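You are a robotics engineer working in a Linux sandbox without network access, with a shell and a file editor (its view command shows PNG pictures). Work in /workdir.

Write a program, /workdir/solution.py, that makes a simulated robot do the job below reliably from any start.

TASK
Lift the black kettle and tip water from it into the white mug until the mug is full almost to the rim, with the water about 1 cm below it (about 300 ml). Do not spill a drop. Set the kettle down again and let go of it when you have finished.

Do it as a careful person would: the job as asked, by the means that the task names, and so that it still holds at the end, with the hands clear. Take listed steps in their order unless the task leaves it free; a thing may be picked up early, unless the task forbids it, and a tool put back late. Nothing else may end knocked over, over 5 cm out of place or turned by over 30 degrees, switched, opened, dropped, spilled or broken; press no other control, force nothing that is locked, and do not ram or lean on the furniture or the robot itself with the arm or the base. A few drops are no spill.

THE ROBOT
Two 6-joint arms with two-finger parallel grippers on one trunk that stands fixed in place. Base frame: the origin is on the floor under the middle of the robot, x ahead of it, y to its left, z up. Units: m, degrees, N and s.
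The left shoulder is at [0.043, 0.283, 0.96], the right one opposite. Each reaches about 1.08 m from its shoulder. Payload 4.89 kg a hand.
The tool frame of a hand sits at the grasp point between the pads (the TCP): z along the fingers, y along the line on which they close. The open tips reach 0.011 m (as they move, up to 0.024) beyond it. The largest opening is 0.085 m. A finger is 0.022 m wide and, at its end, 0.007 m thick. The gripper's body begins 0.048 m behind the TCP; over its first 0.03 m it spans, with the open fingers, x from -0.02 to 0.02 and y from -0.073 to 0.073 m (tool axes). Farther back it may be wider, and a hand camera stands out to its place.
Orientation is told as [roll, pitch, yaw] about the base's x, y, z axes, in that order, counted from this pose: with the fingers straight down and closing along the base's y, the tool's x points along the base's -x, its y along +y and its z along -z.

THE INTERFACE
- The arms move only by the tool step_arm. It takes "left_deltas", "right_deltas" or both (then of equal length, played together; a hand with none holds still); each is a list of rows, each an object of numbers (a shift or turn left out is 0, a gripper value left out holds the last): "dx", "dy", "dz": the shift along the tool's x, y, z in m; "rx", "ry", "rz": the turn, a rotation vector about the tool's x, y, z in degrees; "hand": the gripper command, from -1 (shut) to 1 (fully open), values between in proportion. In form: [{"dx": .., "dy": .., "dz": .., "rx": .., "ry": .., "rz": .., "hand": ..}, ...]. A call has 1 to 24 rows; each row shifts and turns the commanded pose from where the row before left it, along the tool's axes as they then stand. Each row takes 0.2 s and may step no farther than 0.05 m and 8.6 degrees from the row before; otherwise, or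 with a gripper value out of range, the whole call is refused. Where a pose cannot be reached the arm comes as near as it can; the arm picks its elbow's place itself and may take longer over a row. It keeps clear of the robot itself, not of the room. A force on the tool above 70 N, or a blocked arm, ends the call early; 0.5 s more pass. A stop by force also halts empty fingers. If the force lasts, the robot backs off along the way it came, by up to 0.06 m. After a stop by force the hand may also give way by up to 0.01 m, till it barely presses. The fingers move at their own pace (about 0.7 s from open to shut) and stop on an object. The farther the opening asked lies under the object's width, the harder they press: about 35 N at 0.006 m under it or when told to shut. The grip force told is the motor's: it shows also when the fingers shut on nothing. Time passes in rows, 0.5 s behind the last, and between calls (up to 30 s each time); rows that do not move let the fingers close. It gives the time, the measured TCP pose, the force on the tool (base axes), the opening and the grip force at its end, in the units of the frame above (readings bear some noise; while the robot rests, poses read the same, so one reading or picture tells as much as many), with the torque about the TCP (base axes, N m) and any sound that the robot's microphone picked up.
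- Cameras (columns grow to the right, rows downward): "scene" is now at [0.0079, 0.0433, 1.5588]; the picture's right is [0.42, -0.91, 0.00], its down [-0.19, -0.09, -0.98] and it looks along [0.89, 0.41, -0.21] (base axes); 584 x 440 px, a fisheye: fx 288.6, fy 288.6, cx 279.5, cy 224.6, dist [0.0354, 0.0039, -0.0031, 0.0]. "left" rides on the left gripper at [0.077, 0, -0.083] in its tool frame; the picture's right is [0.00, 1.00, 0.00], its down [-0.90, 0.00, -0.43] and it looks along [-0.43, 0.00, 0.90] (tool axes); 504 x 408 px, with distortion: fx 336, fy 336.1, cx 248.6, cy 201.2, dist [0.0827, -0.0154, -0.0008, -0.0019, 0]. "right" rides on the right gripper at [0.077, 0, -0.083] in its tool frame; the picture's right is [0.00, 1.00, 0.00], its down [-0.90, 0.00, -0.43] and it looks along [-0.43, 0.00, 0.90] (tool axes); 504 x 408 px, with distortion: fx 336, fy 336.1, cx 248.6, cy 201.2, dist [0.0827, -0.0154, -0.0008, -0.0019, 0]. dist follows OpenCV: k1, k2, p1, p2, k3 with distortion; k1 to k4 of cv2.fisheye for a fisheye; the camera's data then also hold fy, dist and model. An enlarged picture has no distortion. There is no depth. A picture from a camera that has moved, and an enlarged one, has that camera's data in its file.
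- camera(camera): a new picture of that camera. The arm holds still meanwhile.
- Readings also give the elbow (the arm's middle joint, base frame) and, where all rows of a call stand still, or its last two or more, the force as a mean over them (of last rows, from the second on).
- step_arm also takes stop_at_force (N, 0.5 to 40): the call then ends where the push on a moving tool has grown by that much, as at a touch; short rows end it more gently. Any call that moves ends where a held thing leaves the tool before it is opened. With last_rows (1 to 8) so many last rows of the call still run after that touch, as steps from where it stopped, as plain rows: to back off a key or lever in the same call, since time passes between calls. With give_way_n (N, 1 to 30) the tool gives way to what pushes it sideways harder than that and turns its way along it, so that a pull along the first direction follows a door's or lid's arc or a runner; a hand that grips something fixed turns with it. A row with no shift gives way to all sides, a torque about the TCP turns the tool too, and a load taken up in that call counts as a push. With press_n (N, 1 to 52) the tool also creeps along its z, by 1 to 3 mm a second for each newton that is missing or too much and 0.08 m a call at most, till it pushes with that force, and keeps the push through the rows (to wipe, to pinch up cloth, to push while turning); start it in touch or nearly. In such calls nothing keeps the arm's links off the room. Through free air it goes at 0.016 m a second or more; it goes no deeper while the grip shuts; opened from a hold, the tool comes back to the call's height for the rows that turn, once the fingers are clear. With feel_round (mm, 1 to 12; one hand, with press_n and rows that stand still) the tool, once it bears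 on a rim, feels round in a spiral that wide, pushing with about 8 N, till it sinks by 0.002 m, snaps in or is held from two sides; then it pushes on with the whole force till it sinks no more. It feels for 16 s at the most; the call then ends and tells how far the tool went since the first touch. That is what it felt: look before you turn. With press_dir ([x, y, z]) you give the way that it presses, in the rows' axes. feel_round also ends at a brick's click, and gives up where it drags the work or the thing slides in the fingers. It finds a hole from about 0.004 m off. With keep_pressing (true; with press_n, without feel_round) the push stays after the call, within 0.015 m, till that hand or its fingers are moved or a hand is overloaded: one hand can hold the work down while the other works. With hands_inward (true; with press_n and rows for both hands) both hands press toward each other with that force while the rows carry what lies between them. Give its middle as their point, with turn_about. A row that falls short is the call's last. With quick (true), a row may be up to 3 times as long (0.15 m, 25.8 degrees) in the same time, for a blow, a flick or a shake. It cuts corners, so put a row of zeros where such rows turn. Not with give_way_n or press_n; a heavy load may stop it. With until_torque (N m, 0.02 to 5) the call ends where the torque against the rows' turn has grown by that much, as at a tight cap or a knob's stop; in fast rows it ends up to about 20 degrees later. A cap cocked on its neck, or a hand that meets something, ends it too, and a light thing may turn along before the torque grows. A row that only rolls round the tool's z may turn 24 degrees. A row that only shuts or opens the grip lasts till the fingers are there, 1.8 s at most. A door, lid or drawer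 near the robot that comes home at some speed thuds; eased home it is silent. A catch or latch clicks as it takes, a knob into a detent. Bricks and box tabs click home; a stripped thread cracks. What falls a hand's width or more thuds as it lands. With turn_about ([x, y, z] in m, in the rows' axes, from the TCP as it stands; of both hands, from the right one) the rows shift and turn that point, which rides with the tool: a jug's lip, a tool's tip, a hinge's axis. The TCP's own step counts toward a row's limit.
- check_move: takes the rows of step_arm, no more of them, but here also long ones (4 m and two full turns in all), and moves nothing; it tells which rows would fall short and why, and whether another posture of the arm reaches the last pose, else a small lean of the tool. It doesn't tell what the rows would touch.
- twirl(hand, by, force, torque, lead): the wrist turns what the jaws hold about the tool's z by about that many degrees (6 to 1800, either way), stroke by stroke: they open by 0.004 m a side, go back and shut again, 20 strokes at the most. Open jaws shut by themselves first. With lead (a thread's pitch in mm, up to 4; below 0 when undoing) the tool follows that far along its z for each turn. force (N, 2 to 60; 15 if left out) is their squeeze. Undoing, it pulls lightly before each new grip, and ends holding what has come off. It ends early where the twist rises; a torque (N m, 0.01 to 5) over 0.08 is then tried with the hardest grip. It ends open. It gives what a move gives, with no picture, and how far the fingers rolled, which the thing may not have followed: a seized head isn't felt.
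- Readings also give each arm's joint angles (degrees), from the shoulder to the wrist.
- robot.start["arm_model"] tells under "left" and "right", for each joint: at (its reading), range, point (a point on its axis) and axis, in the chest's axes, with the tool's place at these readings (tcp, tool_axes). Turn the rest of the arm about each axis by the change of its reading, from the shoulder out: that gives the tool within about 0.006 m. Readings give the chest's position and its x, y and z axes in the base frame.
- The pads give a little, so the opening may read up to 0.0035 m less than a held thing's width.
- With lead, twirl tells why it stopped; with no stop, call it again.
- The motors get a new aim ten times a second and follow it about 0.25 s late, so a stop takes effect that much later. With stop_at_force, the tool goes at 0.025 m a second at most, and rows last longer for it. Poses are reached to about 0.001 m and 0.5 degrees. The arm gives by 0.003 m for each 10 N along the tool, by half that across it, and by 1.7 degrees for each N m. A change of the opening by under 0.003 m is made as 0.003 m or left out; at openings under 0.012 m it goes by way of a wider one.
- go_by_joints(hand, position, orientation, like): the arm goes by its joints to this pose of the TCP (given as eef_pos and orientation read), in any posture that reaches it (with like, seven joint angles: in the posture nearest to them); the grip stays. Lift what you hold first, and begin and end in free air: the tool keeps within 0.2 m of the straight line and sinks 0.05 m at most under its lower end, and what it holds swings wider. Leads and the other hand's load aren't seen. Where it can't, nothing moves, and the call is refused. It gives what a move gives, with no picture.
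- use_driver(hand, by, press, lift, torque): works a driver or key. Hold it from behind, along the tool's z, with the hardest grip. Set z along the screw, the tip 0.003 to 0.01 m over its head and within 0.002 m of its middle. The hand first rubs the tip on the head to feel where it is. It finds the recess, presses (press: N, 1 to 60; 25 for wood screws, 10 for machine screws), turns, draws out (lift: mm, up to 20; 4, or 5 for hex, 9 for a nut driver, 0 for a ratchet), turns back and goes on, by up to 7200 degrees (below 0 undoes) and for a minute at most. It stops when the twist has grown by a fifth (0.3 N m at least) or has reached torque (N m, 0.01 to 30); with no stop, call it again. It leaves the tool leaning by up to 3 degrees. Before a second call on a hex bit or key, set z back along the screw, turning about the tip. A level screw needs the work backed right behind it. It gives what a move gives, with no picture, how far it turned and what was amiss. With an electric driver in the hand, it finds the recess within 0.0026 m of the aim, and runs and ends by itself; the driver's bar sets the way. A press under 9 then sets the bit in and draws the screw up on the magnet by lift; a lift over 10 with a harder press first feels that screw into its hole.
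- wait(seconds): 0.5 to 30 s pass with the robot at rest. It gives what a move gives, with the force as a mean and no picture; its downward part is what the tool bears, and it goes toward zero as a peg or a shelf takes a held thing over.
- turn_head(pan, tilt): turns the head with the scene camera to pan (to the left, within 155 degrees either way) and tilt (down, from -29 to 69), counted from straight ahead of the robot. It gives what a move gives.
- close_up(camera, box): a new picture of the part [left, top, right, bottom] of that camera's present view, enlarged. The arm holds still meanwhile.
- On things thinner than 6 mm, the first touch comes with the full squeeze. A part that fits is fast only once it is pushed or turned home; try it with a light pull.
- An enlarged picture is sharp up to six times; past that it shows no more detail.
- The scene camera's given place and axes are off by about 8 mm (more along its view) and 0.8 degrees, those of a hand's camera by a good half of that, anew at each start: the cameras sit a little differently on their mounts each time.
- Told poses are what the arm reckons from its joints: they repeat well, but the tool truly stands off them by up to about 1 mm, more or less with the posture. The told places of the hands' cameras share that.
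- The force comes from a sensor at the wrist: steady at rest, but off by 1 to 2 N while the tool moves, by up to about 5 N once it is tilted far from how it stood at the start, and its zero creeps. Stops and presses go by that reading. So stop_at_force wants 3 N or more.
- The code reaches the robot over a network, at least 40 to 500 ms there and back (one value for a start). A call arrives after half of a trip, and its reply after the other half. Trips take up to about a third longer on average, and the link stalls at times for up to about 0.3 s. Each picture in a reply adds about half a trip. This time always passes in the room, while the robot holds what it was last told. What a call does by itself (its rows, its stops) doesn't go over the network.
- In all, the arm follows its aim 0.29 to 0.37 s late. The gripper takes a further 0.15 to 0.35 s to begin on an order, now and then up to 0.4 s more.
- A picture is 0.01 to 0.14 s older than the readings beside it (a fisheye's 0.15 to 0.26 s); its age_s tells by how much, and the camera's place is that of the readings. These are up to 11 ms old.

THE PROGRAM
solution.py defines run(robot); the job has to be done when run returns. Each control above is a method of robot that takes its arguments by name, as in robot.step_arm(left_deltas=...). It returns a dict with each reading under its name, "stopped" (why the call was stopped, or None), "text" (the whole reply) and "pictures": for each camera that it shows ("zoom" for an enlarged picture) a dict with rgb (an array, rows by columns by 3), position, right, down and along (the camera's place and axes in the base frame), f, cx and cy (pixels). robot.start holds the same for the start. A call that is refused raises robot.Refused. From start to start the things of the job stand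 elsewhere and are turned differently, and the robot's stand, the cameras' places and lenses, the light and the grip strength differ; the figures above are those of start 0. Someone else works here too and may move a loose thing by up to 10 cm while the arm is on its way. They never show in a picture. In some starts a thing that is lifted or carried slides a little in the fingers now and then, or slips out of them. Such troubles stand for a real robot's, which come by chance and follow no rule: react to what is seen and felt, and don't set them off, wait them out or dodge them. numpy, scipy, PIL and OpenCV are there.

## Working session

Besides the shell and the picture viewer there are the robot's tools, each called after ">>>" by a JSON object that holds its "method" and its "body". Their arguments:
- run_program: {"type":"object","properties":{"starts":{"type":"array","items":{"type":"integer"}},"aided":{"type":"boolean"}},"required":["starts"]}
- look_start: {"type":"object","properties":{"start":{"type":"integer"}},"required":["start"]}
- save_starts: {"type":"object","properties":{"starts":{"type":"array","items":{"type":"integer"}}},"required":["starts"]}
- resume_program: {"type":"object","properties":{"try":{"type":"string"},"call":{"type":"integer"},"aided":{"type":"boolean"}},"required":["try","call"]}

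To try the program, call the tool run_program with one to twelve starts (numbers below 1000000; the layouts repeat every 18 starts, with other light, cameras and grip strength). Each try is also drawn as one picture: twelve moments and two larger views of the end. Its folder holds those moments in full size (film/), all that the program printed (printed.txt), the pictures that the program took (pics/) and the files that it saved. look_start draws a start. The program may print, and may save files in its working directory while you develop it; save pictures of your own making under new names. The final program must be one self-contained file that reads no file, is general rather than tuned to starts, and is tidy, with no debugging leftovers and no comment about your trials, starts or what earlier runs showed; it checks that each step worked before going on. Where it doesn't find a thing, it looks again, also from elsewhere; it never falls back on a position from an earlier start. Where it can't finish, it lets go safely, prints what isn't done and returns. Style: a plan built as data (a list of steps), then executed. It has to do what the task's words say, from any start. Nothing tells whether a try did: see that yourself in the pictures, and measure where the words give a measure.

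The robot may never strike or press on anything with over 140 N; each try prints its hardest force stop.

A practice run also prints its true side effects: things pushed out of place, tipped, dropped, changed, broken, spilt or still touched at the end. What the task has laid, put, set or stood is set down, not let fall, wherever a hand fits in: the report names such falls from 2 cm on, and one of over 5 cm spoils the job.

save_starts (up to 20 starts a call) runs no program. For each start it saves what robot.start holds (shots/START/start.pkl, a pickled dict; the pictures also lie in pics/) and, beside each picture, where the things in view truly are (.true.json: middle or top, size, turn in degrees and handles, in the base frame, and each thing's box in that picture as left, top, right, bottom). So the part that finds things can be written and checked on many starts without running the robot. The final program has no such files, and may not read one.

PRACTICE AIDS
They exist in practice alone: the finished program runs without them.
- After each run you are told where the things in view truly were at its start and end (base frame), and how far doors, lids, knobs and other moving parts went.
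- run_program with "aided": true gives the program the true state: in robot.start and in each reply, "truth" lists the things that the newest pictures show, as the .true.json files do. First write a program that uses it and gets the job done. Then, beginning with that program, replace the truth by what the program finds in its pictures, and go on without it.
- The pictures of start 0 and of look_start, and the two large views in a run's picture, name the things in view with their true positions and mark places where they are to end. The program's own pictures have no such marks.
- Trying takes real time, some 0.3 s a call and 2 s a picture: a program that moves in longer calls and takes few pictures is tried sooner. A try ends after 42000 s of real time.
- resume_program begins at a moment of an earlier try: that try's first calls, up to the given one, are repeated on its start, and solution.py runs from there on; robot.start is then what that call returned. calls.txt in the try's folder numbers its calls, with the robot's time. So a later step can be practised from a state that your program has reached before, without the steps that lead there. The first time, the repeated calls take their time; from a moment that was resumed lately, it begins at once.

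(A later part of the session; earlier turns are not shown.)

```bash
cd /workdir/dev; cat part3.py part4.py part5.py
```

```text
# ---------------------------------------------------------------- vision

class Picture:
    """An enlarged (undistorted) picture with the pose of its camera."""

    def __init__(self, data, mount=np.zeros(6)):
        self.rgb = np.asarray(data["rgb"], np.float32)
        axes = np.column_stack([data["right"], data["down"], data["along"]])
        self.told = pose(data["position"], Rotation.from_matrix(axes).as_matrix())
        self.camera = nudged(self.told, mount)
        self.f, self.centre = float(data["f"]), np.array([data["cx"], data["cy"]], float)
        self.size = np.array(self.rgb.shape[1::-1])
        self.hidden = np.zeros(self.rgb.shape[:2], np.uint8)
        self.age, self.layers = float(data.get("age_s", 0.0)), {}

    def seen(self, frame):
        return np.linalg.inv(self.camera) @ frame

    def project(self, seen_points):
        return self.centre + self.f * seen_points[..., :2] / np.maximum(seen_points[..., 2:], 0.02)

    def pixels(self, points):
        return self.project(place(self.seen(np.eye(4)), points))

    def paint(self, mask, parts, seen):
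        for part in parts:
            corners = np.clip(self.project(place(seen, part)), -1e4, 1e4).round().astype(np.int32)
            cv2.fillConvexPoly(mask, cv2.convexHull(corners), 1)
        return mask

    def without(self, *things):
        """The same picture, of no use for measuring where these (parts, frame) pairs stand."""
        other = copy.copy(self)
        other.hidden = self.hidden.copy()
        for parts, frame in things:
            self.paint(other.hidden, parts, self.seen(frame))
        return other

    def marked(self, mask, pixels):
        at = np.clip(np.round(pixels), 0, self.size - 1).astype(int)
        return mask[at[..., 1], at[..., 0]] > 0

    def usable(self, pixels):
        return np.all((pixels > 3) & (pixels < self.size - 4), axis=-1) & ~self.marked(self.hidden, pixels)

    def layer(self, look, blur):
        """A grey picture in which white, black or coloured (unlike the bench) things are bright."""
        key = (look, round(blur, 1))
        if key not in self.layers:
            rgb = self.rgb / max(self.rgb.mean(), 20.0)
            if look == "coloured":
                tint = rgb - rgb.mean(axis=2, keepdims=True)
                usual = unit(np.median(tint, axis=(0, 1)))
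                grey = np.linalg.norm(tint - (tint @ usual).clip(0)[..., None] * usual, axis=2)
            else:
                grey = rgb.min(axis=2) if look == "white" else -rgb.max(axis=2)
            self.layers[key] = cv2.GaussianBlur(grey.astype(np.float32), (0, 0), key[1])
        return self.layers[key]


def sample(image, pixels):
    flat = pixels.reshape(-1, pixels.shape[-2], 2).astype(np.float32)
    values = cv2.remap(image, flat, None, cv2.INTER_LINEAR, borderMode=cv2.BORDER_REPLICATE)
    return values.reshape(pixels.shape[:-1] + image.shape[2:])


def outline(picture, shape, seen):
    """Visible points of the shape's silhouette (own frame) and their outward normals in the picture."""
    spacing = 0.004 * picture.f / seen[2, 3]
    points, normals = [], []
    for part in shape.parts:
        flat = picture.project(place(seen, part)).astype(np.float32)
        hull = cv2.convexHull(flat, returnPoints=False).ravel()
        loop = np.append(hull, hull[0])
        sides = np.diff(flat[loop], axis=0)
        run = np.append(0, np.cumsum(np.linalg.norm(sides, axis=1)))
        stops = np.arange(0.5 * spacing, run[-1], spacing)
        side = sides[np.searchsorted(run, stops) - 1]
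        points.append(np.column_stack([np.interp(stops, run, c) for c in part[loop].T]))
        normals.append(side[:, ::-1] * [1, -1] / np.linalg.norm(side, axis=1, keepdims=True))
    points, normals = np.vstack(points), np.vstack(normals)
    flat = picture.project(place(seen, points))
    itself = picture.paint(np.zeros_like(picture.hidden), [*shape.parts, *shape.cover], seen)
    keep = picture.usable(flat) & ~picture.marked(itself, flat + 2.5 * normals)
    if shape.facing is not None:
        keep &= seen[:3, :3] @ shape.facing @ unit(place(seen, shape.parts[0][0])) < -0.45
    return points[keep], normals[keep]


def find_edges(picture, shape, seen, reach):
    """Looks within reach (m) across the silhouette: points, normals (m a pixel), edges, their weights."""
    points, normals = outline(picture, shape, seen)
    if not len(points):
        return points, normals, normals, np.zeros(0)
    scale = picture.f / seen[2, 3]
    flat = picture.project(place(seen, points))
    steps = np.arange(-np.ceil(reach * scale) - 3, np.ceil(reach * scale) + 4)
    lines = flat[:, None] + steps[:, None] * normals[:, None]
    along = normals[:, None, ::-1] * [-1, 1]
    grey = picture.layer(shape.look, 1.0)
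    profile = np.mean([sample(grey, lines + k * along) for k in (-3, -1.5, 0, 1.5, 3)], axis=0)
    drop, steps = profile[:, :-4] - profile[:, 4:], steps[2:-2]
    before, peak, after = drop[:, :-2], drop[:, 1:-1], drop[:, 2:]
    peaks = peak.clip(0) * (peak >= np.maximum(before, after))
    best = (peaks ** 0.5 * np.exp(-0.5 * (steps[1:-1] / steps[-1]) ** 2)).argmax(axis=1)
    before, peak, after = (a[np.arange(len(points)), best] for a in (before, peaks, after))
    between = np.clip(0.5 * (after - before) / np.maximum(2 * peak - before - after, 1e-6), -1, 1)
    edges = flat + (steps[best + 1] + between)[:, None] * normals
    return points, normals / scale, edges, np.clip((peak - 0.05) / 0.15, 0, 1)


def fit(sightings, start, spread, reaches=(0.010, 0.006, 0.004, 0.003, 0.002)):
    """Adjusts parameters until the things' silhouettes lie on the pictures' edges.

    sightings(parameters) lists (picture, thing, pose of the thing as the camera sees it); spread is
    the expected size of each parameter. Returns the parameters and, for each sighting, the share
    of its silhouette that lies on an edge.
    """
    x, spread = np.array(start, float) / spread, np.asarray(spread, float)
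    for reach in reaches:
        found = [[np.concatenate(a) for a in zip(*(find_edges(picture, s, seen, reach) for s in thing))]
                 for picture, thing, seen in sightings(x * spread)]
        strength = np.concatenate([f[3] for f in found])

        def misses(values):
            return [np.sum((picture.project(place(seen, points)) - edges) * normals, axis=1)
                    for (picture, _, seen), (points, normals, edges, _) in zip(sightings(values * spread), found)]

        miss = np.concatenate(misses(x))
        slope = np.column_stack([(np.concatenate(misses(x + d)) - miss) / 0.01 for d in 0.01 * np.eye(len(x))])
        step = np.zeros(len(x))
        for width in reach * np.array([0.6, 0.45, 0.35, 0.3]):
            weight = strength / (1 + ((miss + slope @ step) / width) ** 2) ** 2 / EDGE_NOISE ** 2
            step = -np.linalg.solve(slope.T @ (slope * weight[:, None]) + np.eye(len(x)),
                                    slope.T @ (weight * miss) + x)
        x = x + step
    return x * spread, [float(np.sum(f[3] * (np.abs(m) < 0.0012)) / max(len(m), 40))
                        for f, m in zip(found, misses(x))]


def contrast(picture, look, seen_points, normals, width):
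    """How clearly a silhouette of that look stands out, for each of many placings of its points."""
    flat = picture.project(seen_points)
    across = width * picture.f / np.median(seen_points[..., 2])
    grey = picture.layer(look, across / 2)
    drop = sample(grey, flat - across * normals) - sample(grey, flat + across * normals)
    return np.mean(np.clip(drop, -0.2, 0.4) * picture.usable(flat), axis=1)


def track(pictures, thing, guess, spread, pivot=np.zeros(3)):
    """The pose of a thing that stands within about twice the spread of the guess, and its support."""
    spread = np.maximum(spread, 1e-6)

    def sightings(change):
        return [(p, thing, p.seen(nudged(guess, change, pivot))) for p in pictures]

    changes = np.random.default_rng(0).normal(size=(2500, 6)) * spread
    changes[0] = 0
    turns = Rotation.from_rotvec(np.radians(changes[:, 3:])).as_matrix()
    scores = np.zeros(len(changes))
    for picture, _, seen in sightings(changes[0]):
        points, normals = (a[::2] for a in outline(picture, thing[0], seen))
        if len(points):
            moved = (points - pivot) @ turns.transpose(0, 2, 1) + pivot + changes[:, None, :3]
            scores += contrast(picture, thing[0].look, place(seen, moved), normals, 0.004)
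    fits = [fit(sightings, changes[i], spread) for i in [0, *np.argsort(-scores)[:3]]]
    change, support = max(fits, key=lambda f: np.mean(f[1]))
    return nudged(guess, change, pivot), float(np.mean(support))


def search_bench(picture, look, body, least):
    """Places on the bench where an upright round body of that look stands out, the clearest first."""
    eye, along = picture.camera[:3, 3], picture.camera[:3, :3] @ [*((picture.size / 2 - picture.centre) / picture.f), 1]
    middle = eye + along * (BENCH + 0.05 - eye[2]) / along[2] - 0.05 * UP
    whole = copy.copy(picture)
    whole.hidden = np.zeros_like(picture.hidden)
    points, normals = (a[::2] for a in outline(whole, Shape(look, [body]), picture.seen(pose(middle))))
    if not len(points):
        return []
    grid = np.stack(np.meshgrid(np.arange(0.45, 1.2, 0.007), np.arange(-0.7, 0.6, 0.007), [BENCH]), -1).reshape(-1, 3)
    swing = np.arctan2(*(grid - eye).T[1::-1]) - np.arctan2(*(middle - eye)[1::-1])
    turns = Rotation.from_rotvec(swing[:, None] * UP).as_matrix()
    moved = points @ turns.transpose(0, 2, 1) + grid[:, None]
    score = contrast(picture, look, place(picture.seen(np.eye(4)), moved), normals, 0.006)
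    places = []
    while score.max() > least and len(places) < 8:
        places.append(pose(grid[score.argmax()]))
        score[np.linalg.norm(grid - places[-1][:3, 3], axis=1) < 2 * body[:, 0].max()] = -1
    return places


def standing(kind, position, yaw=0.0):
    return pose([position[0], position[1], BENCH + kind.foot], yaw_pitch(yaw, 0))


def recognise(picture, kind, yaws=(0.0,)):
    """The pose of the thing of that kind in a wide picture, or None."""
    spread = [0.012, 0.012, 0.008, 0.5, 0.5, kind.yaw_spread]
    for spot in search_bench(picture, kind.thing[0].look, kind.body, 0.12)[:4]:
        found, support = max((track([picture], kind.thing, standing(kind, spot[:3, 3], yaw), spread)
                              for yaw in yaws), key=lambda result: result[1])
        if support > FOUND:
            return standing(kind, found[:3, 3], yaw_of(found))
    return None


# ---------------------------------------------------------------- the water

DEPTHS = np.arange(0.001, 0.080, 0.0005)


def wall_steps(picture, mug):
    """For each of DEPTHS, how much the mug's far inner wall turns blue-green there, going down."""
    eye = place(np.linalg.inv(mug), picture.camera[:3, 3])
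    around = np.arctan2(-eye[1], -eye[0]) + np.radians(np.arange(-70, 71))
    depths = np.concatenate([DEPTHS[:3] - 0.0015, DEPTHS, DEPTHS[-3:] + 0.0015])[:, None]
    wall = np.stack(np.broadcast_arrays(MUG_BORE * np.cos(around), MUG_BORE * np.sin(around),
                                        MUG_HEIGHT - depths), axis=-1)
    at_rim = wall + (eye - wall) * (depths / (eye[2] - wall[..., 2]))[..., None]
    flat = picture.pixels(place(mug, wall))
    in_sight = (np.linalg.norm(at_rim[..., :2], axis=-1) < MUG_BORE - 0.0015) | (depths < 0.01)
    visible = picture.usable(flat) & in_sight
    colour = np.log(sample(cv2.GaussianBlur(picture.rgb, (0, 0), 1.0), flat) + 8)
    tint = cv2.blur(colour[..., 1:].mean(axis=-1) - colour[..., 0], (9, 4))
    rise, seen = (tint[6:] - tint[:-6]).clip(-0.05, 0.05), visible[6:] & visible[:-6]
    steps = (rise * seen).sum(axis=1) / np.maximum(seen.sum(axis=1), 50)
    return cv2.GaussianBlur(steps, (1, 0), 0, sigmaY=1.5).ravel()


def waterline(picture, mug, dry_steps):
    """How far under the rim the water stands, or None where none is seen."""
    steps = wall_steps(picture, mug) - dry_steps.clip(0)
    return float(DEPTHS[steps.argmax()]) if steps.max() > 0.014 else None


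class Flow:
    """Predicts the water's depth under the rim from the kettle's tilt over time.

    The sill is the tilt at which the water left in the kettle just reaches the spout. Water runs
    the faster the further the kettle is tipped past it, and the sill rises as the mug fills. Its
    first value, the onset, is guessed from the kettle's weight and then fitted to what is seen.
    """

    RISE_PER_DEGREE = 0.00685
    RATE, POWER = 0.165, 1.5
    TICK = 0.05

    def __init__(self, weight):
        self.guess = self.onset = float(np.clip(70.3 - 3.9 * (weight - 13.9), 60, 78))
        self.times, self.tilts, self.sightings = [], [], []

    def record(self, start, tilts):
        """Notes a call that began at that time and tilt and had one row for each further tilt."""
        self.times.extend(start + ARM_LAG + ROW_TIME * np.arange(len(tilts)))
        self.tilts.extend(tilts)

    def run_off(self, sill, tilts):
        sills = []
        for tilt in tilts:
            sill = sill + self.TICK * self.RATE * np.maximum(tilt - sill, 0) ** self.POWER
            sills.append(sill)
        return np.array(sills)

    def sills(self, onset, until):
        ticks = np.arange(self.times[0], max(until, self.times[0]) + self.TICK, self.TICK)
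        return ticks, self.run_off(onset, np.interp(ticks, self.times, self.tilts))

    def sill(self, time):
        return float(self.sills(self.onset, time)[1][-1]) if self.times else self.onset

    def depth(self, sill):
        return MUG_DEPTH - self.RISE_PER_DEGREE * (sill - self.onset)

    def full_sill(self):
        return self.onset + (MUG_DEPTH - WANTED_DEPTH) / self.RISE_PER_DEGREE

    def water_seen(self):
        return any(depth is not None for _, depth in self.sightings)

    def see(self, time, depth):
        """Refits the onset to a waterline, or to the fact that none is in sight yet."""
        if depth is None and self.water_seen():
            return
        self.sightings.append((time, depth))
        onsets = self.guess + np.arange(-15, 15, 0.04)
        ticks, sills = self.sills(onsets, time)
        cost = ((onsets - self.guess) / 10) ** 2
        for age, (when, seen) in enumerate(reversed(self.sightings)):
            expected = MUG_DEPTH - self.RISE_PER_DEGREE * (sills[np.abs(ticks - when).argmin()] - onsets)
            miss = np.minimum(expected - 0.072, 0) if seen is None else expected - seen
            cost += 0.3 ** age * (miss / 0.001) ** 2
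        self.onset = float(onsets[cost.argmin()])

    def final_depth(self, sill, tilts):
        """The depth after a call through these tilts that begins at that sill."""
        times = ARM_LAG + ROW_TIME * np.arange(len(tilts))
        return self.depth(self.run_off(sill, np.interp(np.arange(0, times[-1], self.TICK), times, tilts))[-1])


# ---------------------------------------------------------------- the robot

PARKED = {"left": pose([0.36, 0.42, 1.30], FINGERS_DOWN), "right": pose([0.33, -0.40, 1.27], FINGERS_DOWN)}
HAND_BALLS = np.array([[0, 0.04, -0.04, 0.033], [0, -0.04, -0.04, 0.033], [0, 0.04, 0, 0.018],
                       [0, -0.04, 0, 0.018], [0.09, 0, -0.095, 0.026]])


def view(target, azimuth, elevation, reach):
    """The tool pose at which the hand's camera looks at the target from that direction, fingers above it."""
    axes = yaw_pitch(azimuth + 180, elevation)
    return pose(target - reach * axes[:, 0], axes[:, [1, 2, 0]]) @ np.linalg.inv(HAND_CAMERA)


class Arm:
    """One arm's kinematics and moves."""

    def __init__(self, robot, readings, side):
        self.robot, self.readings, self.side = robot, readings, side
        model = robot.start["arm_model"][side]
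        chest = pose(readings["chest position"], np.transpose(readings["chest axes"]))
        self.used = [i for i, axis in enumerate(model["axis"]) if np.linalg.norm(axis) > 0.5]
        self.rest = np.array(model["at"], float)[self.used]
        self.low, self.high = (np.array(model["range"], float)[self.used] + [3, -3]).T
        self.points = place(chest, np.array(model["point"])[self.used])
        self.axes = [chest[:3, :3] @ unit(model["axis"][i]) for i in self.used]
        self.tool = chest @ pose(model["tcp"], Rotation.from_matrix(np.transpose(model["tool_axes"])).as_matrix())
        self.aim = self.pose()

    def read(self, name):
        return np.array(self.readings[f"{self.side}_{name}"], float)

    def pose(self):
        axes = Rotation.from_euler("xyz", self.read("orientation"), degrees=True).as_matrix()
        return pose(self.read("eef_pos"), axes @ FINGERS_DOWN)

    def joints(self):
        return self.read("joint angles")[self.used]

    def forward(self, joints):
        """The tool's pose, and a point on each joint's axis with its direction."""
        frame, points, axes = np.eye(4), [], []
        for point, axis, change in zip(self.points, self.axes, joints - self.rest):
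            points.append(place(frame, point))
            axes.append(frame[:3, :3] @ axis)
            frame = nudged(frame, np.r_[0, 0, 0, axis * change], point)
        return frame @ self.tool, np.array(points), np.array(axes)

    def inverse(self, goal, joints=None):
        joints = self.joints() if joints is None else joints
        for _ in range(40):
            tool, points, axes = self.forward(joints)
            miss = np.r_[goal[:3, 3] - tool[:3, 3], 0.3 * cv2.Rodrigues(goal[:3, :3] @ tool[:3, :3].T)[0].ravel()]
            if np.linalg.norm(miss) < 3e-4:
                return joints
            slope = np.vstack([np.cross(axes, tool[:3, 3] - points).T, 0.3 * axes.T])
            step = np.degrees(np.linalg.solve(slope.T @ slope + 1e-5 * np.eye(6), slope.T @ miss))
            joints = np.clip(joints + step * min(1, 20 / np.abs(step).max()), self.low, self.high)
        return None

    def balls(self, joints):
        """Forearm, wrist and hand as balls."""
        tool, points, _ = self.forward(joints)
        elbow, fore, inner, outer = *points[2:5], place(tool, [0, 0, -0.242])
        links = [np.linspace(elbow, fore, 8),
                 np.linspace(fore + 0.03 * unit(fore - inner), inner, 4),
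                 np.linspace(inner + 0.03 * unit(inner - outer), outer, 4),
                 place(tool, np.linspace([0, 0, -0.272], [0, 0, -0.085], 6))]
        centres = np.vstack(links)
        return np.vstack([np.column_stack([centres, np.full(len(centres), 0.045)]),
                          np.column_stack([place(tool, HAND_BALLS[:, :3]), HAND_BALLS[:, 3]])])

    def sweep(self, path, least_bend=15):
        """The balls that the arm passes through, or None if it cannot follow with its elbow bent."""
        joints, balls = None, []
        for goal in path:
            joints = self.inverse(goal, joints)
            if joints is None or joints[2] < least_bend or not 12 < joints[4] < 165:
                return None
            balls.append(self.balls(joints))
        return np.vstack(balls)

    def follow(self, path, hand=None, **options):
        """Plays the path, a row for each pose. Returns why it was stopped, if it was."""
        for first in range(0, len(path), 24):
            rows = []
            for goal in path[first:first + 24]:
                step = np.linalg.inv(self.aim) @ goal
                values = map(float, np.r_[step[:3, 3], turn_vector(step[:3, :3])])
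                rows.append(dict(zip(("dx", "dy", "dz", "rx", "ry", "rz"), values)))
                if hand is not None:
                    rows[-1]["hand"] = hand
                self.aim = goal
            self.readings.update(self.robot.step_arm(**{f"{self.side}_deltas": rows}, **options))
            short = max(distance(self.aim, self.pose()) / 0.002, angle(self.aim, self.pose()))
            if self.readings["stopped"] or short > 1:
                self.aim = self.pose()
            if self.readings["stopped"] or short > 3:
                return self.readings["stopped"] or "it fell short"
        return None

    def move(self, goal, step=0.04, turn_step=7.0, **options):
        stopped = self.follow(line(self.aim, goal, step, turn_step), **options)
        if stopped:
            raise Trouble(f"the {self.side} arm did not arrive: {stopped}")


class Rig:
    """The robot: its latest readings, its arms and its cameras."""

    def __init__(self, robot):
        self.robot, self.readings = robot, dict(robot.start)
        self.left, self.right = (Arm(robot, self.readings, side) for side in ("left", "right"))
        self.mount = np.zeros(6)

    def wait(self, seconds):
        self.readings.update(self.robot.wait(seconds=seconds))

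    def upward_force(self):
        self.wait(1.5)
        return float(self.right.read("mean force")[2])

    def close_up(self, camera, slopes):
        """Enlarges the part of a view between two corners, given as slopes from its axis."""
        lens = self.robot.start["pictures"][camera]
        size = np.array(lens["rgb"].shape[1::-1])
        low, high = np.array([lens["cx"], lens["cy"]]) + lens["f"] * np.array(slopes)
        corners = np.r_[np.clip(low, 4, size - 64), np.clip(high, 64, size - 4)]
        return self.robot.close_up(camera=camera, box=[int(c) for c in corners])["pictures"]["zoom"]

    def overview(self, pan, tilt):
        self.readings.update(self.robot.turn_head(pan=pan, tilt=tilt))
        return Picture(self.close_up("scene", [(-0.48, -0.36), (0.48, 0.36)]))

    def picture(self, target=None, radius=None):
        """The left camera's picture of a ball, or of all it sees, without the hands."""
        middle, half = np.zeros(2), 1.0
        if target is not None:
            seen = place(np.linalg.inv(nudged(self.left.pose() @ HAND_CAMERA, self.mount)), target)
            middle, half = seen[:2] / max(seen[2], 0.1), radius / max(seen[2], 0.1)
        return Picture(self.close_up("left", [middle - half, middle + half]), self.mount).without(
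            (OPEN_FINGERS, self.left.pose()), (HOLDING_HAND, self.right.pose()))
```

```bash
cd /workdir/dev; cat part6.py
```

```text
# ---------------------------------------------------------------- the job

HEAD_VIEWS = [(-3, 36), (15, 32), (-20, 40), (0, 48), (30, 36)]
# Views for the left camera, the best first: azimuth, elevation, distance.
MUG_VIEWS = [(130, 48, 0.39), (180, 45, 0.38), (155, 50, 0.40), (110, 52, 0.40), (195, 45, 0.42), (165, 35, 0.50)]
KETTLE_VIEWS = [(165, 30, 0.45), (135, 32, 0.42), (150, 38, 0.48), (180, 35, 0.52)]
CARRY_LIFT = ABOVE_MUGS + 0.01 - BENCH - SEAT_HEIGHT
LOOSE_IN_HAND = np.array([0.006, 0.005, 0.006, 3.0, 5.0, 3.0])


class Job:
    """What is known of the scene, and the steps that work on it."""

    def __init__(self, robot):
        self.rig = Rig(robot)
        self.left, self.right = self.rig.left, self.rig.right
        self.kettle = self.mug = self.base = None    # poses on the bench
        self.other_mugs = []
        self.held = self.held_upright = None         # the kettle's pose in the tool frame
        self.weight = self.upright_yaw = self.pour_yaw = self.pour_azimuth = None
        self.flow = self.depth = self.dry_steps = None

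    # ---- looking

    def in_hand(self):
        return self.right.pose() @ self.held

    def right_side(self):
        """The right arm and what it holds, as balls."""
        balls = self.right.balls(self.right.joints())
        return balls if self.held is None else np.vstack([balls, kettle_balls(self.in_hand())])

    def move_camera(self, goal):
        """Takes the left hand to the goal, clear of the right arm. Tells whether it got there."""
        if distance(self.left.aim, goal) < 0.004 and angle(self.left.aim, goal) < 1:
            return True
        others = self.right_side()
        least = min(0.02, gap(self.left.balls(self.left.joints()), others) - 0.002)
        for via in ([], [shifted(self.left.aim, [-0.05, 0.12, 0.05])], [PARKED["left"]]):
            stops = [self.left.aim, *via, goal]
            path = [p for a, b in zip(stops, stops[1:]) for p in line(a, b, 0.04, 7)]
            swept = self.left.sweep(path)
            if swept is not None and gap(swept, others) > least:
                return self.left.follow(path) is None
        return False

    def park_camera(self):
        if not self.move_camera(PARKED["left"]):
            self.left.move(PARKED["left"])

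    def around(self, kind):
        """What else is known to stand where it could hide a thing of that kind, or blend with it."""
        things = [] if self.held is None else [(KETTLE_PARTS, self.in_hand())]
        return things + ([] if kind is A_MUG or self.mug is None else [([CUP], self.mug)])

    def inspect(self, kind, expected, direction):
        """Looks for the thing from one direction: its pose and a close picture of it, or None."""
        if not self.move_camera(view(expected[:3, 3] + kind.middle * UP, *direction)):
            return None
        found = recognise(self.rig.picture().without(*self.around(kind)), kind, [yaw_of(expected)])
        if found is None and kind.yaw_spread:
            found = recognise(self.rig.picture().without(*self.around(kind)), kind, range(0, 360, 30))
        if found is None:
            return None
        picture = self.rig.picture(found[:3, 3] + kind.middle * UP, kind.radius).without(*self.around(kind))
        found, support = track([picture], kind.thing, found, [0.006, 0.006, 0.005, 0.4, 0.4, kind.yaw_spread / 3])
        return (standing(kind, found[:3, 3], yaw_of(found)), picture) if support > FOUND else None

    def locate(self, name, kind, expected, directions, count=1):
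        """Looks from one direction after another until the thing was seen so many times."""
        sights = []
        for direction in directions:
            sight = self.inspect(kind, sights[-1][0] if sights else expected, direction)
            sights += [sight] if sight else []
            if len(sights) == count:
                return sights
        raise Trouble(f"the {name} was not found")

    def kettle_picture(self):
        return self.rig.picture(place(self.in_hand(), KETTLE_MIDDLE), 0.17).without(
            ([CUP], self.mug), ([PLATE], self.base))

    def watch_kettle(self, views, earlier=()):
        """Measures how the kettle sits in the hand, from the first of the views that shows it."""
        for goal in views:
            if self.move_camera(goal):
                picture = self.kettle_picture()
                for looseness in (LOOSE_IN_HAND, 2.5 * LOOSE_IN_HAND):
                    found, support = track([picture, *earlier], KETTLE, self.in_hand(), looseness, HANDLE_GRIP)
                    if support > FOUND:
                        self.held = np.linalg.inv(self.right.pose()) @ found
                        return picture
        self.check_grip()
        raise Trouble("the kettle was not seen in the hand")

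    def watch_mug(self):
        """Measures the mug from where the camera is: its pose as seen, or None if it is not there."""
        picture = self.rig.picture(self.mug[:3, 3] + A_MUG.middle * UP, A_MUG.radius).without(*self.around(A_MUG))
        found, support = track([picture], MUG, self.mug, [0.005, 0.005, 0.002, 0.3, 0.3, 0])
        return found if support > FOUND else None

    def base_views(self):
        return [view(self.base[:3, 3] + 0.13 * UP, *direction) for direction in KETTLE_VIEWS]

    # ---- holding the kettle

    def gripping(self):
        return 0.015 < self.right.read("gripper_width") < 0.04

    def check_grip(self):
        if not self.gripping():
            self.held = None
            raise Slipped("the kettle slipped out of the hand")

    def tool_for(self, kettle):
        return kettle @ np.linalg.inv(self.held)

    def carry(self, kettle, step=0.012, turn_step=3.0):
        stopped = self.right.follow([self.tool_for(k) for k in line(self.right.aim @ self.held, kettle, step, turn_step)])
        self.check_grip()
        if stopped:
            raise Trouble(f"the kettle did not arrive: {stopped}")

    def over_base(self, height):
        """The kettle upright over its seat, drawn towards the robot only as far as the arm's reach demands."""
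        for back in np.linspace(0, 0.4 * max(height - 0.02, 0), 5):
            kettle = standing(A_KETTLE, self.base[:2, 3] - [back, 0], self.upright_yaw)
            kettle = shifted(kettle, height * UP)
            if self.right.sweep([self.tool_for(kettle)]) is not None:
                break
        return kettle

    def over_mug(self, tilt, floor=LOW_CLUTTER, yaw=None):
        """The kettle at that tilt with its lip over the mug, as low as is safe."""
        yaw = self.pour_yaw if yaw is None else yaw
        axes, rim = yaw_pitch(yaw, tilt), self.mug[:3, 3] + MUG_HEIGHT * UP
        lip = rim - LIP_SHORT_OF_MIDDLE * heading(yaw) + LIP_OVER_RIM * UP
        skin = (KETTLE_SKIN - LIP) @ axes.T + lip
        posts = [(rim, MUG_RADIUS + 0.006, rim[2] + 0.008), (rim, MUG_HANDLE_REACH + 0.003, rim[2])]
        posts += [(other[:3, 3], MUG_HANDLE_REACH + 0.012, rim[2] + 0.015) for other in self.other_mugs]
        lowest = np.max([np.where(np.linalg.norm((skin - at)[:, :2], axis=1) < radius, max(top, floor), floor)
                         for at, radius, top in posts], axis=0)
        return pose(lip - axes @ LIP + max(0, np.max(lowest - skin[:, 2])) * UP, axes)

    def pour_view(self, azimuth):
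        return view(self.mug[:3, 3] + (MUG_HEIGHT + 0.02) * UP, azimuth, 44, 0.39)

    def side_views(self):
        target = self.mug[:3, 3] + (MUG_HEIGHT + 0.11) * UP - 0.05 * heading(self.pour_yaw)
        azimuths = sorted(range(110, 201, 15), key=lambda a: abs(a - self.pour_yaw - 60))
        return [view(target, azimuth, 28, 0.48) for azimuth in azimuths]

    # ---- the steps

    def survey(self):
        self.park_camera()
        self.right.move(PARKED["right"])
        self.kettle = self.mug = None
        for pan, tilt in HEAD_VIEWS:
            picture = self.rig.overview(pan, tilt)
            if self.mug is None:
                self.mug = recognise(picture, A_MUG)
            if self.kettle is None:
                self.kettle = recognise(picture.without(*self.around(A_KETTLE)), A_KETTLE, range(0, 360, 30))
            if self.both_found():
                break

    def both_found(self):
        return self.kettle is not None and self.mug is not None

    def measure(self):
        """Looks at mug and kettle from two sides each, which also tells how the camera sits on its mount."""
        mugs = self.locate("mug", A_MUG, self.mug, MUG_VIEWS, count=2)
        self.mug = mugs[-1][0]
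        kettles = self.locate("kettle", A_KETTLE, self.kettle, KETTLE_VIEWS, count=2)
        self.kettle = kettles[-1][0]

        def placed(x):
            return shifted(self.mug, [*x[6:8], 0]), nudged(self.kettle, np.r_[x[8:10], 0, 0, 0, x[10]])

        def sightings(x):
            return [(picture, kind.thing, np.linalg.inv(nudged(picture.told, x[:6])) @ frame)
                    for sights, kind, frame in zip((mugs, kettles), (A_MUG, A_KETTLE), placed(x))
                    for _, picture in sights]

        x, support = fit(sightings, np.r_[self.rig.mount, np.zeros(5)], [0.005] * 3 + [0.5] * 3 + [0.02] * 4 + [5],
                         (0.02, 0.015, 0.012, 0.008, 0.005, 0.003, 0.002, 0.002))
        if min(support) < 0.35:
            raise Trouble("the views of mug and kettle do not agree")
        self.rig.mount, (self.mug, self.kettle) = x[:6], placed(x)

    def grip_pose(self):
        """From the side and a little above, with one finger through the handle under its top arm."""
        for swing in range(0, 36, 5):
            axes = yaw_pitch(swing - 90, 30)[:, [2, 1, 0]] * [-1, 1, 1]
            grip = self.kettle @ pose(HANDLE_GRIP + 0.005 * axes[:, 2], axes)
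            if self.right.sweep([grip @ pose([0, 0, -0.2]), shifted(grip, 0.02 * UP)]) is not None:
                return grip
        raise Trouble("the kettle's handle is out of reach")

    def handle_in_reach(self):
        return self.grip_pose() is not None

    def take_handle(self):
        self.move_camera(view(self.kettle[:3, 3] + A_KETTLE.middle * UP, *KETTLE_VIEWS[0]))
        for _ in range(TRIES):
            before = self.kettle
            self.right.move(shifted(self.grip_pose() @ pose([0, 0, -0.2]), 0.03 * UP), hand=HANDLE_OPENING)
            self.right.move(self.grip_pose() @ pose([0, 0, -0.1]), 0.02)
            self.kettle = self.locate("kettle", A_KETTLE, self.kettle, KETTLE_VIEWS)[0][0]
            if distance(before, self.kettle) < 0.015:
                break
        grip = self.grip_pose()
        self.right.move(grip @ pose([0, 0, -0.06]), 0.02)
        self.right.move(grip, 0.005, stop_at_force=15)
        self.weight = self.rig.upward_force()
        self.right.follow([grip], hand=-1)
        if self.gripping():
            self.held = np.linalg.inv(self.right.pose()) @ self.kettle
            self.base = standing(A_BASE, self.kettle[:3, 3])

    def lift(self):
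        self.upright_yaw, self.held_upright = yaw_of(self.kettle), self.held
        for height in (0.02, 0.04):
            self.carry(self.over_base(height), 0.004)
        self.weight -= self.rig.upward_force()
        if self.weight < 5:
            raise Slipped("the hand does not bear the kettle")
        self.watch_kettle(self.base_views())
        self.upright_yaw = yaw_of(self.in_hand())
        self.raise_off_base()

    def raise_off_base(self):
        for height in (0.07, CARRY_LIFT):
            self.carry(self.over_base(height), 0.01, 2)
        self.watch_kettle(self.base_views())
        self.held_upright = self.held

    def hangs_free(self):
        return self.gripping() and self.in_hand()[2, 3] > ABOVE_MUGS - 0.02 and tilt_of(self.in_hand()) < 15

    def choose_side(self):
        """Finds the mug anew, and the side from which the lip gets lowest with the camera clear of the other arm."""
        self.mug = self.locate("mug", A_MUG, self.mug, MUG_VIEWS)[0][0]
        self.other_mugs = [other for other in search_bench(self.rig.picture(), "coloured", CUP, 0.1)
                           if distance(other, self.mug) > 2 * MUG_RADIUS]
        cameras = {azimuth: self.left.sweep([self.pour_view(azimuth)]) for azimuth in range(100, 201, 10)}
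        options = []
        for yaw in range(60, 181, 10):
            high = [self.over_mug(tilt, ABOVE_MUGS, yaw) for tilt in (35, READY_TILT)]
            low = [self.over_mug(tilt, yaw=yaw) for tilt in (READY_TILT, 70, 80, 95)]
            arm = self.right.sweep([self.tool_for(k) for k in high + low], least_bend=20)
            if arm is None:
                continue
            taken = np.vstack([self.right.sweep([self.tool_for(k) for k in low]), *map(kettle_balls, low)])
            drop = place(low[1], LIP)[2] - BENCH - MUG_HEIGHT
            for azimuth, camera in cameras.items():
                if camera is not None and abs(azimuth - yaw) <= 50 and gap(camera, taken) > 0.025:
                    cost = 1000 * (drop + max(0, 0.06 - gap(camera, taken)))
                    options.append((cost + 0.05 * (abs(yaw - 130) + abs(azimuth - yaw - 30)), yaw, azimuth))
        self.pour_yaw, self.pour_azimuth = min(options)[1:] if options else (None, None)

    def side_chosen(self):
        return self.pour_yaw is not None

    def bring_over_mug(self):
        self.park_camera()
        for tilt in (35, READY_TILT):
            self.carry(self.over_mug(tilt, ABOVE_MUGS + 0.015))
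        self.watch_kettle(self.side_views())

    def mug_still_there(self):
        found = self.watch_mug()
        return found is not None and distance(found, self.mug) < 0.012

    def aim_spout(self):
        """Lowers the spout and sets it over the mug as both are seen from the side and from the front."""
        self.carry(self.over_mug(READY_TILT), 0.006, 1.5)
        side = self.watch_kettle(self.side_views())
        self.watch_kettle([self.pour_view(self.pour_azimuth + d) for d in (0, -10, 10, -20)], [side])
        found = self.watch_mug()
        if found is None or distance(found, self.mug) > 0.012:
            raise Trouble("the mug has moved")
        self.mug = found
        self.carry(self.over_mug(READY_TILT), 0.004, 1)

    def lip_over_mug(self):
        lip = place(self.in_hand(), LIP) - self.mug[:3, 3]
        return np.linalg.norm(lip[:2]) < LIP_SHORT_OF_MIDDLE + 0.005 and lip[2] > MUG_HEIGHT

    def tip(self, tilts):
        """Turns the kettle about its lip from the first of these tilts through the others."""
        stopped = self.right.follow([self.tool_for(self.over_mug(tilt)) for tilt in tilts[1:]])
        began = self.rig.readings["t"] - CALL_TAIL - ROW_TIME * (len(tilts) - 1)
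        self.flow.record(began, tilts)
        self.check_grip()
        if stopped:
            raise Trouble(f"the kettle did not tip as told: {stopped}")
        return began

    def mug_picture(self):
        picture = self.rig.picture(self.mug[:3, 3] + (MUG_HEIGHT + 0.035) * UP, 0.12)
        return picture, picture.without(([BODY, LID, SPOUT, FITTINGS[0]], self.in_hand()))

    def pour(self):
        self.flow = self.flow or Flow(self.weight)
        ready = self.right.aim @ self.held
        tilt, ended = tilt_of(ready), self.rig.readings["t"]
        wall = self.mug_picture()[1]
        if self.dry_steps is None:
            self.dry_steps = wall_steps(wall, self.mug)
        tilts = ramp(tilt, max(tilt, self.flow.sill(ended) - 5), 1.5)
        pause = self.tip(tilts) - ended
        for _ in range(TRIES):
            tilts = self.pour_once(tilts[-1], pause)
            self.rig.wait(1.0)
            self.depth = waterline(self.mug_picture()[1], self.mug, self.dry_steps)
            if self.depth is None or self.full():
                break
            self.flow.see(self.rig.readings["t"], self.depth)
            tilts = ramp(tilts[-1], self.flow.sill(self.rig.readings["t"]) - 3, 1.5)
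            self.tip(tilts)

    def pour_once(self, tilt, pause):
        """Tips on and looks by turns; the last call tips back, timed so that the water ends as wanted."""
        flow, ended = self.flow, self.rig.readings["t"]
        waited = 0.0
        while True:
            sill = flow.sill(ended + waited)
            most = max(tilt, min(flow.full_sill() + 2.0, MOST_TILT))
            course = np.minimum(tilt + 0.6 * np.arange(17), most)
            endings = [[*course[:rows + 1], *(course[rows] - 2.0 * np.arange(1, 9))] for rows in range(17)]
            depths = np.array([flow.final_depth(sill, tilts) for tilts in endings])
            needed = int(np.abs(depths - WANTED_DEPTH).argmin()) if depths[-1] < WANTED_DEPTH else 99
            rows = 5 + int(np.clip((sill - tilt) / 0.6, 0, 10))
            spare = needed - (CALL_TAIL + pause) / ROW_TIME - 2
            lost = not flow.water_seen() and tilt > flow.guess + 12
            if lost or tilt >= MOST_TILT:
                self.tip(endings[0])
                return endings[0]
            if spare < 1:
                self.tip(endings[needed])
                return endings[needed]
            tilts = course[:int(min(rows, spare)) + 1]
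            began = self.tip(tilts)
            pause = began - ended if waited else pause
            tilt, ended, waited = tilts[-1], self.rig.readings["t"], pause
            whole, wall = self.mug_picture()
            flow.see(ended + 0.35 * pause - wall.age, waterline(wall, self.mug, self.dry_steps))

    def full(self):
        return self.depth is not None and self.depth < WANTED_DEPTH + DEPTH_TOLERANCE

    def take_back(self):
        """Tips the kettle back, raises it clear of the mugs and carries it upright over its base."""
        self.check_grip()
        now = self.in_hand()
        if tilt_of(now) > READY_TILT + 2:
            self.tip(ramp(tilt_of(now), READY_TILT, 2.0))
            self.rig.wait(2.0)
        self.park_camera()
        now = self.in_hand()
        if tilt_of(now) > 20:
            for tilt in (tilt_of(now), 35):
                self.carry(self.over_mug(tilt, ABOVE_MUGS + 0.015), 0.008, 2)
        elif now[2, 3] < ABOVE_MUGS - 0.02:
            self.raise_off_base()
        self.held = self.held_upright    # upright, it sags in the hand again
        self.carry(self.over_base(CARRY_LIFT))
        self.watch_kettle(self.base_views())

    def set_down(self):
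        if self.in_hand()[2, 3] > BENCH + 0.09:
            self.base = self.locate("kettle's base", A_BASE, self.base, [(az, el + 9, d + 0.05) for az, el, d in KETTLE_VIEWS])[0][0]
            self.carry(self.over_base(CARRY_LIFT), 0.008, 2)
        for height in (0.06, 0.02, 0.02, 0.02):
            goal = self.over_base(height)
            self.carry(goal, 0.008, 2)
            self.watch_kettle(self.base_views())
            if height < 0.03 and distance(goal, self.in_hand()) < 0.003:
                break
        self.carry(self.over_base(0.012), 0.004, 1)
        self.lower_by_feel(0.02)
        self.watch_kettle(self.base_views())

    def lower_by_feel(self, most=0.16):
        """Lowers the kettle until something bears it."""
        for _ in range(int(np.ceil(most / 0.04))):
            goal = shifted(self.right.aim, -min(most, 0.04) * UP)
            if self.right.follow(line(self.right.aim, goal, 0.002, 1), stop_at_force=8):
                break

    def seated(self, kettle=None):
        kettle = self.in_hand() if kettle is None else kettle
        off = kettle[:3, 3] - self.base[:3, 3] - SEAT_HEIGHT * UP
        return np.linalg.norm(off[:2]) < 0.008 and off[2] < 0.003 and tilt_of(kettle) < 3

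    def let_go(self):
        """Opens the hand only as far as the handle's loop allows and draws it straight back."""
        if self.held is not None:
            self.kettle, self.held = self.in_hand(), None
        if self.kettle is not None and distance(self.right.pose(), self.kettle @ pose(HANDLE_GRIP)) < 0.12:
            self.right.follow([self.right.aim], hand=HANDLE_OPENING)
            self.right.move(self.right.aim @ pose([0, 0, -0.06]), 0.005, stop_at_force=15)
            self.right.move(shifted(self.right.aim @ pose([0, 0, -0.12]), 0.03 * UP), 0.03)

    def hand_empty(self):
        return self.right.read("gripper_width") > 0.04

    def withdraw(self):
        self.right.move(PARKED["right"])
        self.park_camera()


def kettle_balls(kettle):
    return np.column_stack([place(kettle, np.outer([0.04, 0.10, 0.17], UP)), np.full(3, 0.085)])


def ramp(start, end, step):
    return np.linspace(start, end, 1 + max(1, int(np.ceil(abs(end - start) / step))))
```

```bash
cd /workdir/dev; cat part7.py hooks.py
```

```text
# ---------------------------------------------------------------- the plan

# act does the step and worked checks it. After trouble the plan goes on at the step named by retry,
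# and after trouble in every try at the one named by give_up.
Step = namedtuple("Step", "name text act worked retry give_up")

PLAN = [
    Step("survey", "find the kettle and the white mug", Job.survey, Job.both_found, "survey", "withdraw"),
    Step("measure", "measure kettle and mug", Job.measure, Job.handle_in_reach, "survey", "withdraw"),
    Step("take", "take the kettle's handle", Job.take_handle, Job.gripping, "survey", "let go"),
    Step("lift", "lift the kettle", Job.lift, Job.hangs_free, "take back", "take back"),
    Step("choose", "choose a side to pour from", Job.choose_side, Job.side_chosen, "choose", "take back"),
    Step("bring", "bring the kettle over the mug", Job.bring_over_mug, Job.mug_still_there, "choose", "take back"),
    Step("aim", "aim the spout", Job.aim_spout, Job.lip_over_mug, "choose", "take back"),
    Step("pour", "fill the mug", Job.pour, Job.full, "aim", "take back"),
    Step("take back", "carry the kettle back", Job.take_back, Job.hangs_free, "take back", "set down"),
    Step("set down", "set the kettle on its base", Job.set_down, Job.seated, "set down", "let go"),
    Step("let go", "let go of the kettle", Job.let_go, Job.hand_empty, "let go", "withdraw"),
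    Step("withdraw", "take the hands clear", Job.withdraw, Job.hand_empty, "withdraw", None),
]


def run(robot):
    job, names = Job(robot), [step.name for step in PLAN]
    done, failures, name = set(), Counter(), names[0]
    while name is not None:
        index = names.index(name)
        step = PLAN[index]
        try:
            step.act(job)
            if not step.worked(job):
                raise Trouble("the check failed")
            done.add(name)
            name = names[index + 1] if index + 1 < len(PLAN) else None
        except (Trouble, robot.Refused) as trouble:
            print(f"Could not {step.text}: {trouble}")
            failures[name] += 1
            name = step.retry if failures[name] < TRIES else step.give_up
    missing = [step.text for step in PLAN if step.name not in done]
    print("Not done: " + "; ".join(missing) if missing else
          f"Done: the water stands {1000 * job.depth:.0f} mm under the rim.")


# ======== DEV HOOKS
import pickle, time, traceback
np.set_printoptions(precision=4, suppress=True, linewidth=200)
_log = open("log.txt", "w", buffering=1)
def log(*a): print(*a, file=_log)
_KP={('kettle','centre'):[-0.031,0,0.098],('kettle','handles'):[-0.125,0,0.113],('kettle lid','pivot'):[-0.062,0,0.199],('kettle lid','handles'):[0.013,0,0.222],('kettle lid','centre'):[-0.003,0,0.199],('kettle switch','pivot'):[-0.036,0.063,0.022],('kettle switch','centre'):[-0.055,0.097,0.022]}
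def _tk(tr):
    A=[];B=[]
    for t in tr or []:
        for (n,f),q in _KP.items():
            if t['name']==n and f in t: A.append(q); B.append(t[f][0] if f=='handles' else t[f])
    if len(A)<4: return None
    A=np.array(A);B=np.array(B); R=Rotation.align_vectors(B-B.mean(0),A-A.mean(0))[0].as_matrix()
    return pose(B.mean(0)-R@A.mean(0),R)
def _kd(K):
    if K is None: return 'None'
    y,t,r=Rotation.from_matrix(K[:3,:3]).as_euler('ZYX',degrees=True)
    return 'foot %s y%.1f t%.1f r%.1f lip %s'%(K[:3,3].round(4),y,t,r,place(K,LIP).round(4))
_data=[]; _state={'job':None,'truth':None,'step':''}
def _close_up(self,camera,slopes,_f=Rig.close_up):
    orig=self.robot
    class R:
        start=orig.start
        def close_up(s,**k):
            r=orig.close_up(**k); _state['truth']=r.get('truth'); return r
    self.robot=R()
    try: d=_f(self,camera,slopes)
    finally: self.robot=orig
    j=_state['job']
    _data.append(dict(step=_state['step'],pic=d,truth=_state['truth'],read={k:v for k,v in self.readings.items() if k not in('pictures','text','truth','arm_model')},mount=self.mount.copy(),mug=j.mug,held=j.held,base=j.base))
    return d
Rig.close_up=_close_up
def _wrap(cls,name,after):
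    f=getattr(cls,name)
    def g(self,*a,**k):
        r=f(self,*a,**k); after(self,r,*a); return r
    setattr(cls,name,g)
_wrap(Job,'watch_kettle',lambda j,r,*a: log('   watch',_kd(j.in_hand()),'| true',_kd(_tk(_state['truth'])),'w',j.right.read('gripper_width'),j.right.read('grip_force')))
_wrap(Job,'inspect',lambda j,r,*a: log('   inspect',a[0].middle,a[2],None if r is None else (r[0][:2,3],round(yaw_of(r[0]),1))))
_wrap(Job,'move_camera',lambda j,r,*a: r or log('   camera move refused',a[0][:3,3]))
_wrap(Job,'tip',lambda j,r,*a: log('   tip %.2f..%.2f'%(r,j.rig.readings['t']),np.round(a[0],1).tolist(),'F',j.right.read('ft_force'),j.right.read('grip_force')))
_wrap(Flow,'see',lambda f,r,*a: log('   see t %.2f'%a[0],a[1],'onset %.2f (guess %.2f)'%(f.onset,f.guess),'true',_kd(_tk(_state['truth']))))
def _follow(self,path,hand=None,_f=Arm.follow,**k):
    r=_f(self,path,hand,**k)
    if r: log('   follow',self.side,r[:110])
    return r
Arm.follow=_follow
def _track(pictures,thing,*a,_f=track,**k):
    r=_f(pictures,thing,*a,**k); _state.setdefault('sup',[]).append(round(r[1],2)); return r
track=_track
def _logged(step):
    def act(j):
        _state['job']=j; _state['step']=step.name; _state['sup']=[]; log('STEP',step.name,j.rig.readings['t'])
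        if DRY and step.name=='pour':
            j.flow=Flow(j.weight); j.mug_picture(); j.depth=0.0; log('   guess',j.flow.guess); return
        try: step.act(j)
        except Trouble as e: log('   TROUBLE',e); raise
        finally: log('   support',_state['sup'][-14:])
        if step.name in('survey','measure'): log('   mug',None if j.mug is None else j.mug[:2,3],'kettle',_kd(j.kettle),'mount',j.rig.mount)
        if step.name=='lift': log('   weight',j.weight)
        if step.name=='choose': log('   yaw',j.pour_yaw,j.pour_azimuth,'mug',j.mug[:2,3],'others',[o[:2,3].round(3).tolist() for o in j.other_mugs])
        if step.name in('aim','pour'): log('   mug',j.mug[:3,3],'depth',j.depth)
        if step.name=='set down': log('   base',j.base[:2,3])
    return step._replace(act=act)
PLAN=[_logged(s) for s in PLAN]
_run=run
def run(robot):
    try: _run(robot)
    finally:
        j=_state['job']; log('END',j.rig.readings['t'])
        for d in _data:
            d['pic']=dict(d['pic']); d['pic']['png']=cv2.imencode('.png',d['pic'].pop('rgb'))[1]
        pickle.dump(dict(data=_data,flow=None if j.flow is None else j.flow.__dict__),open('data2.pkl','wb'))
```

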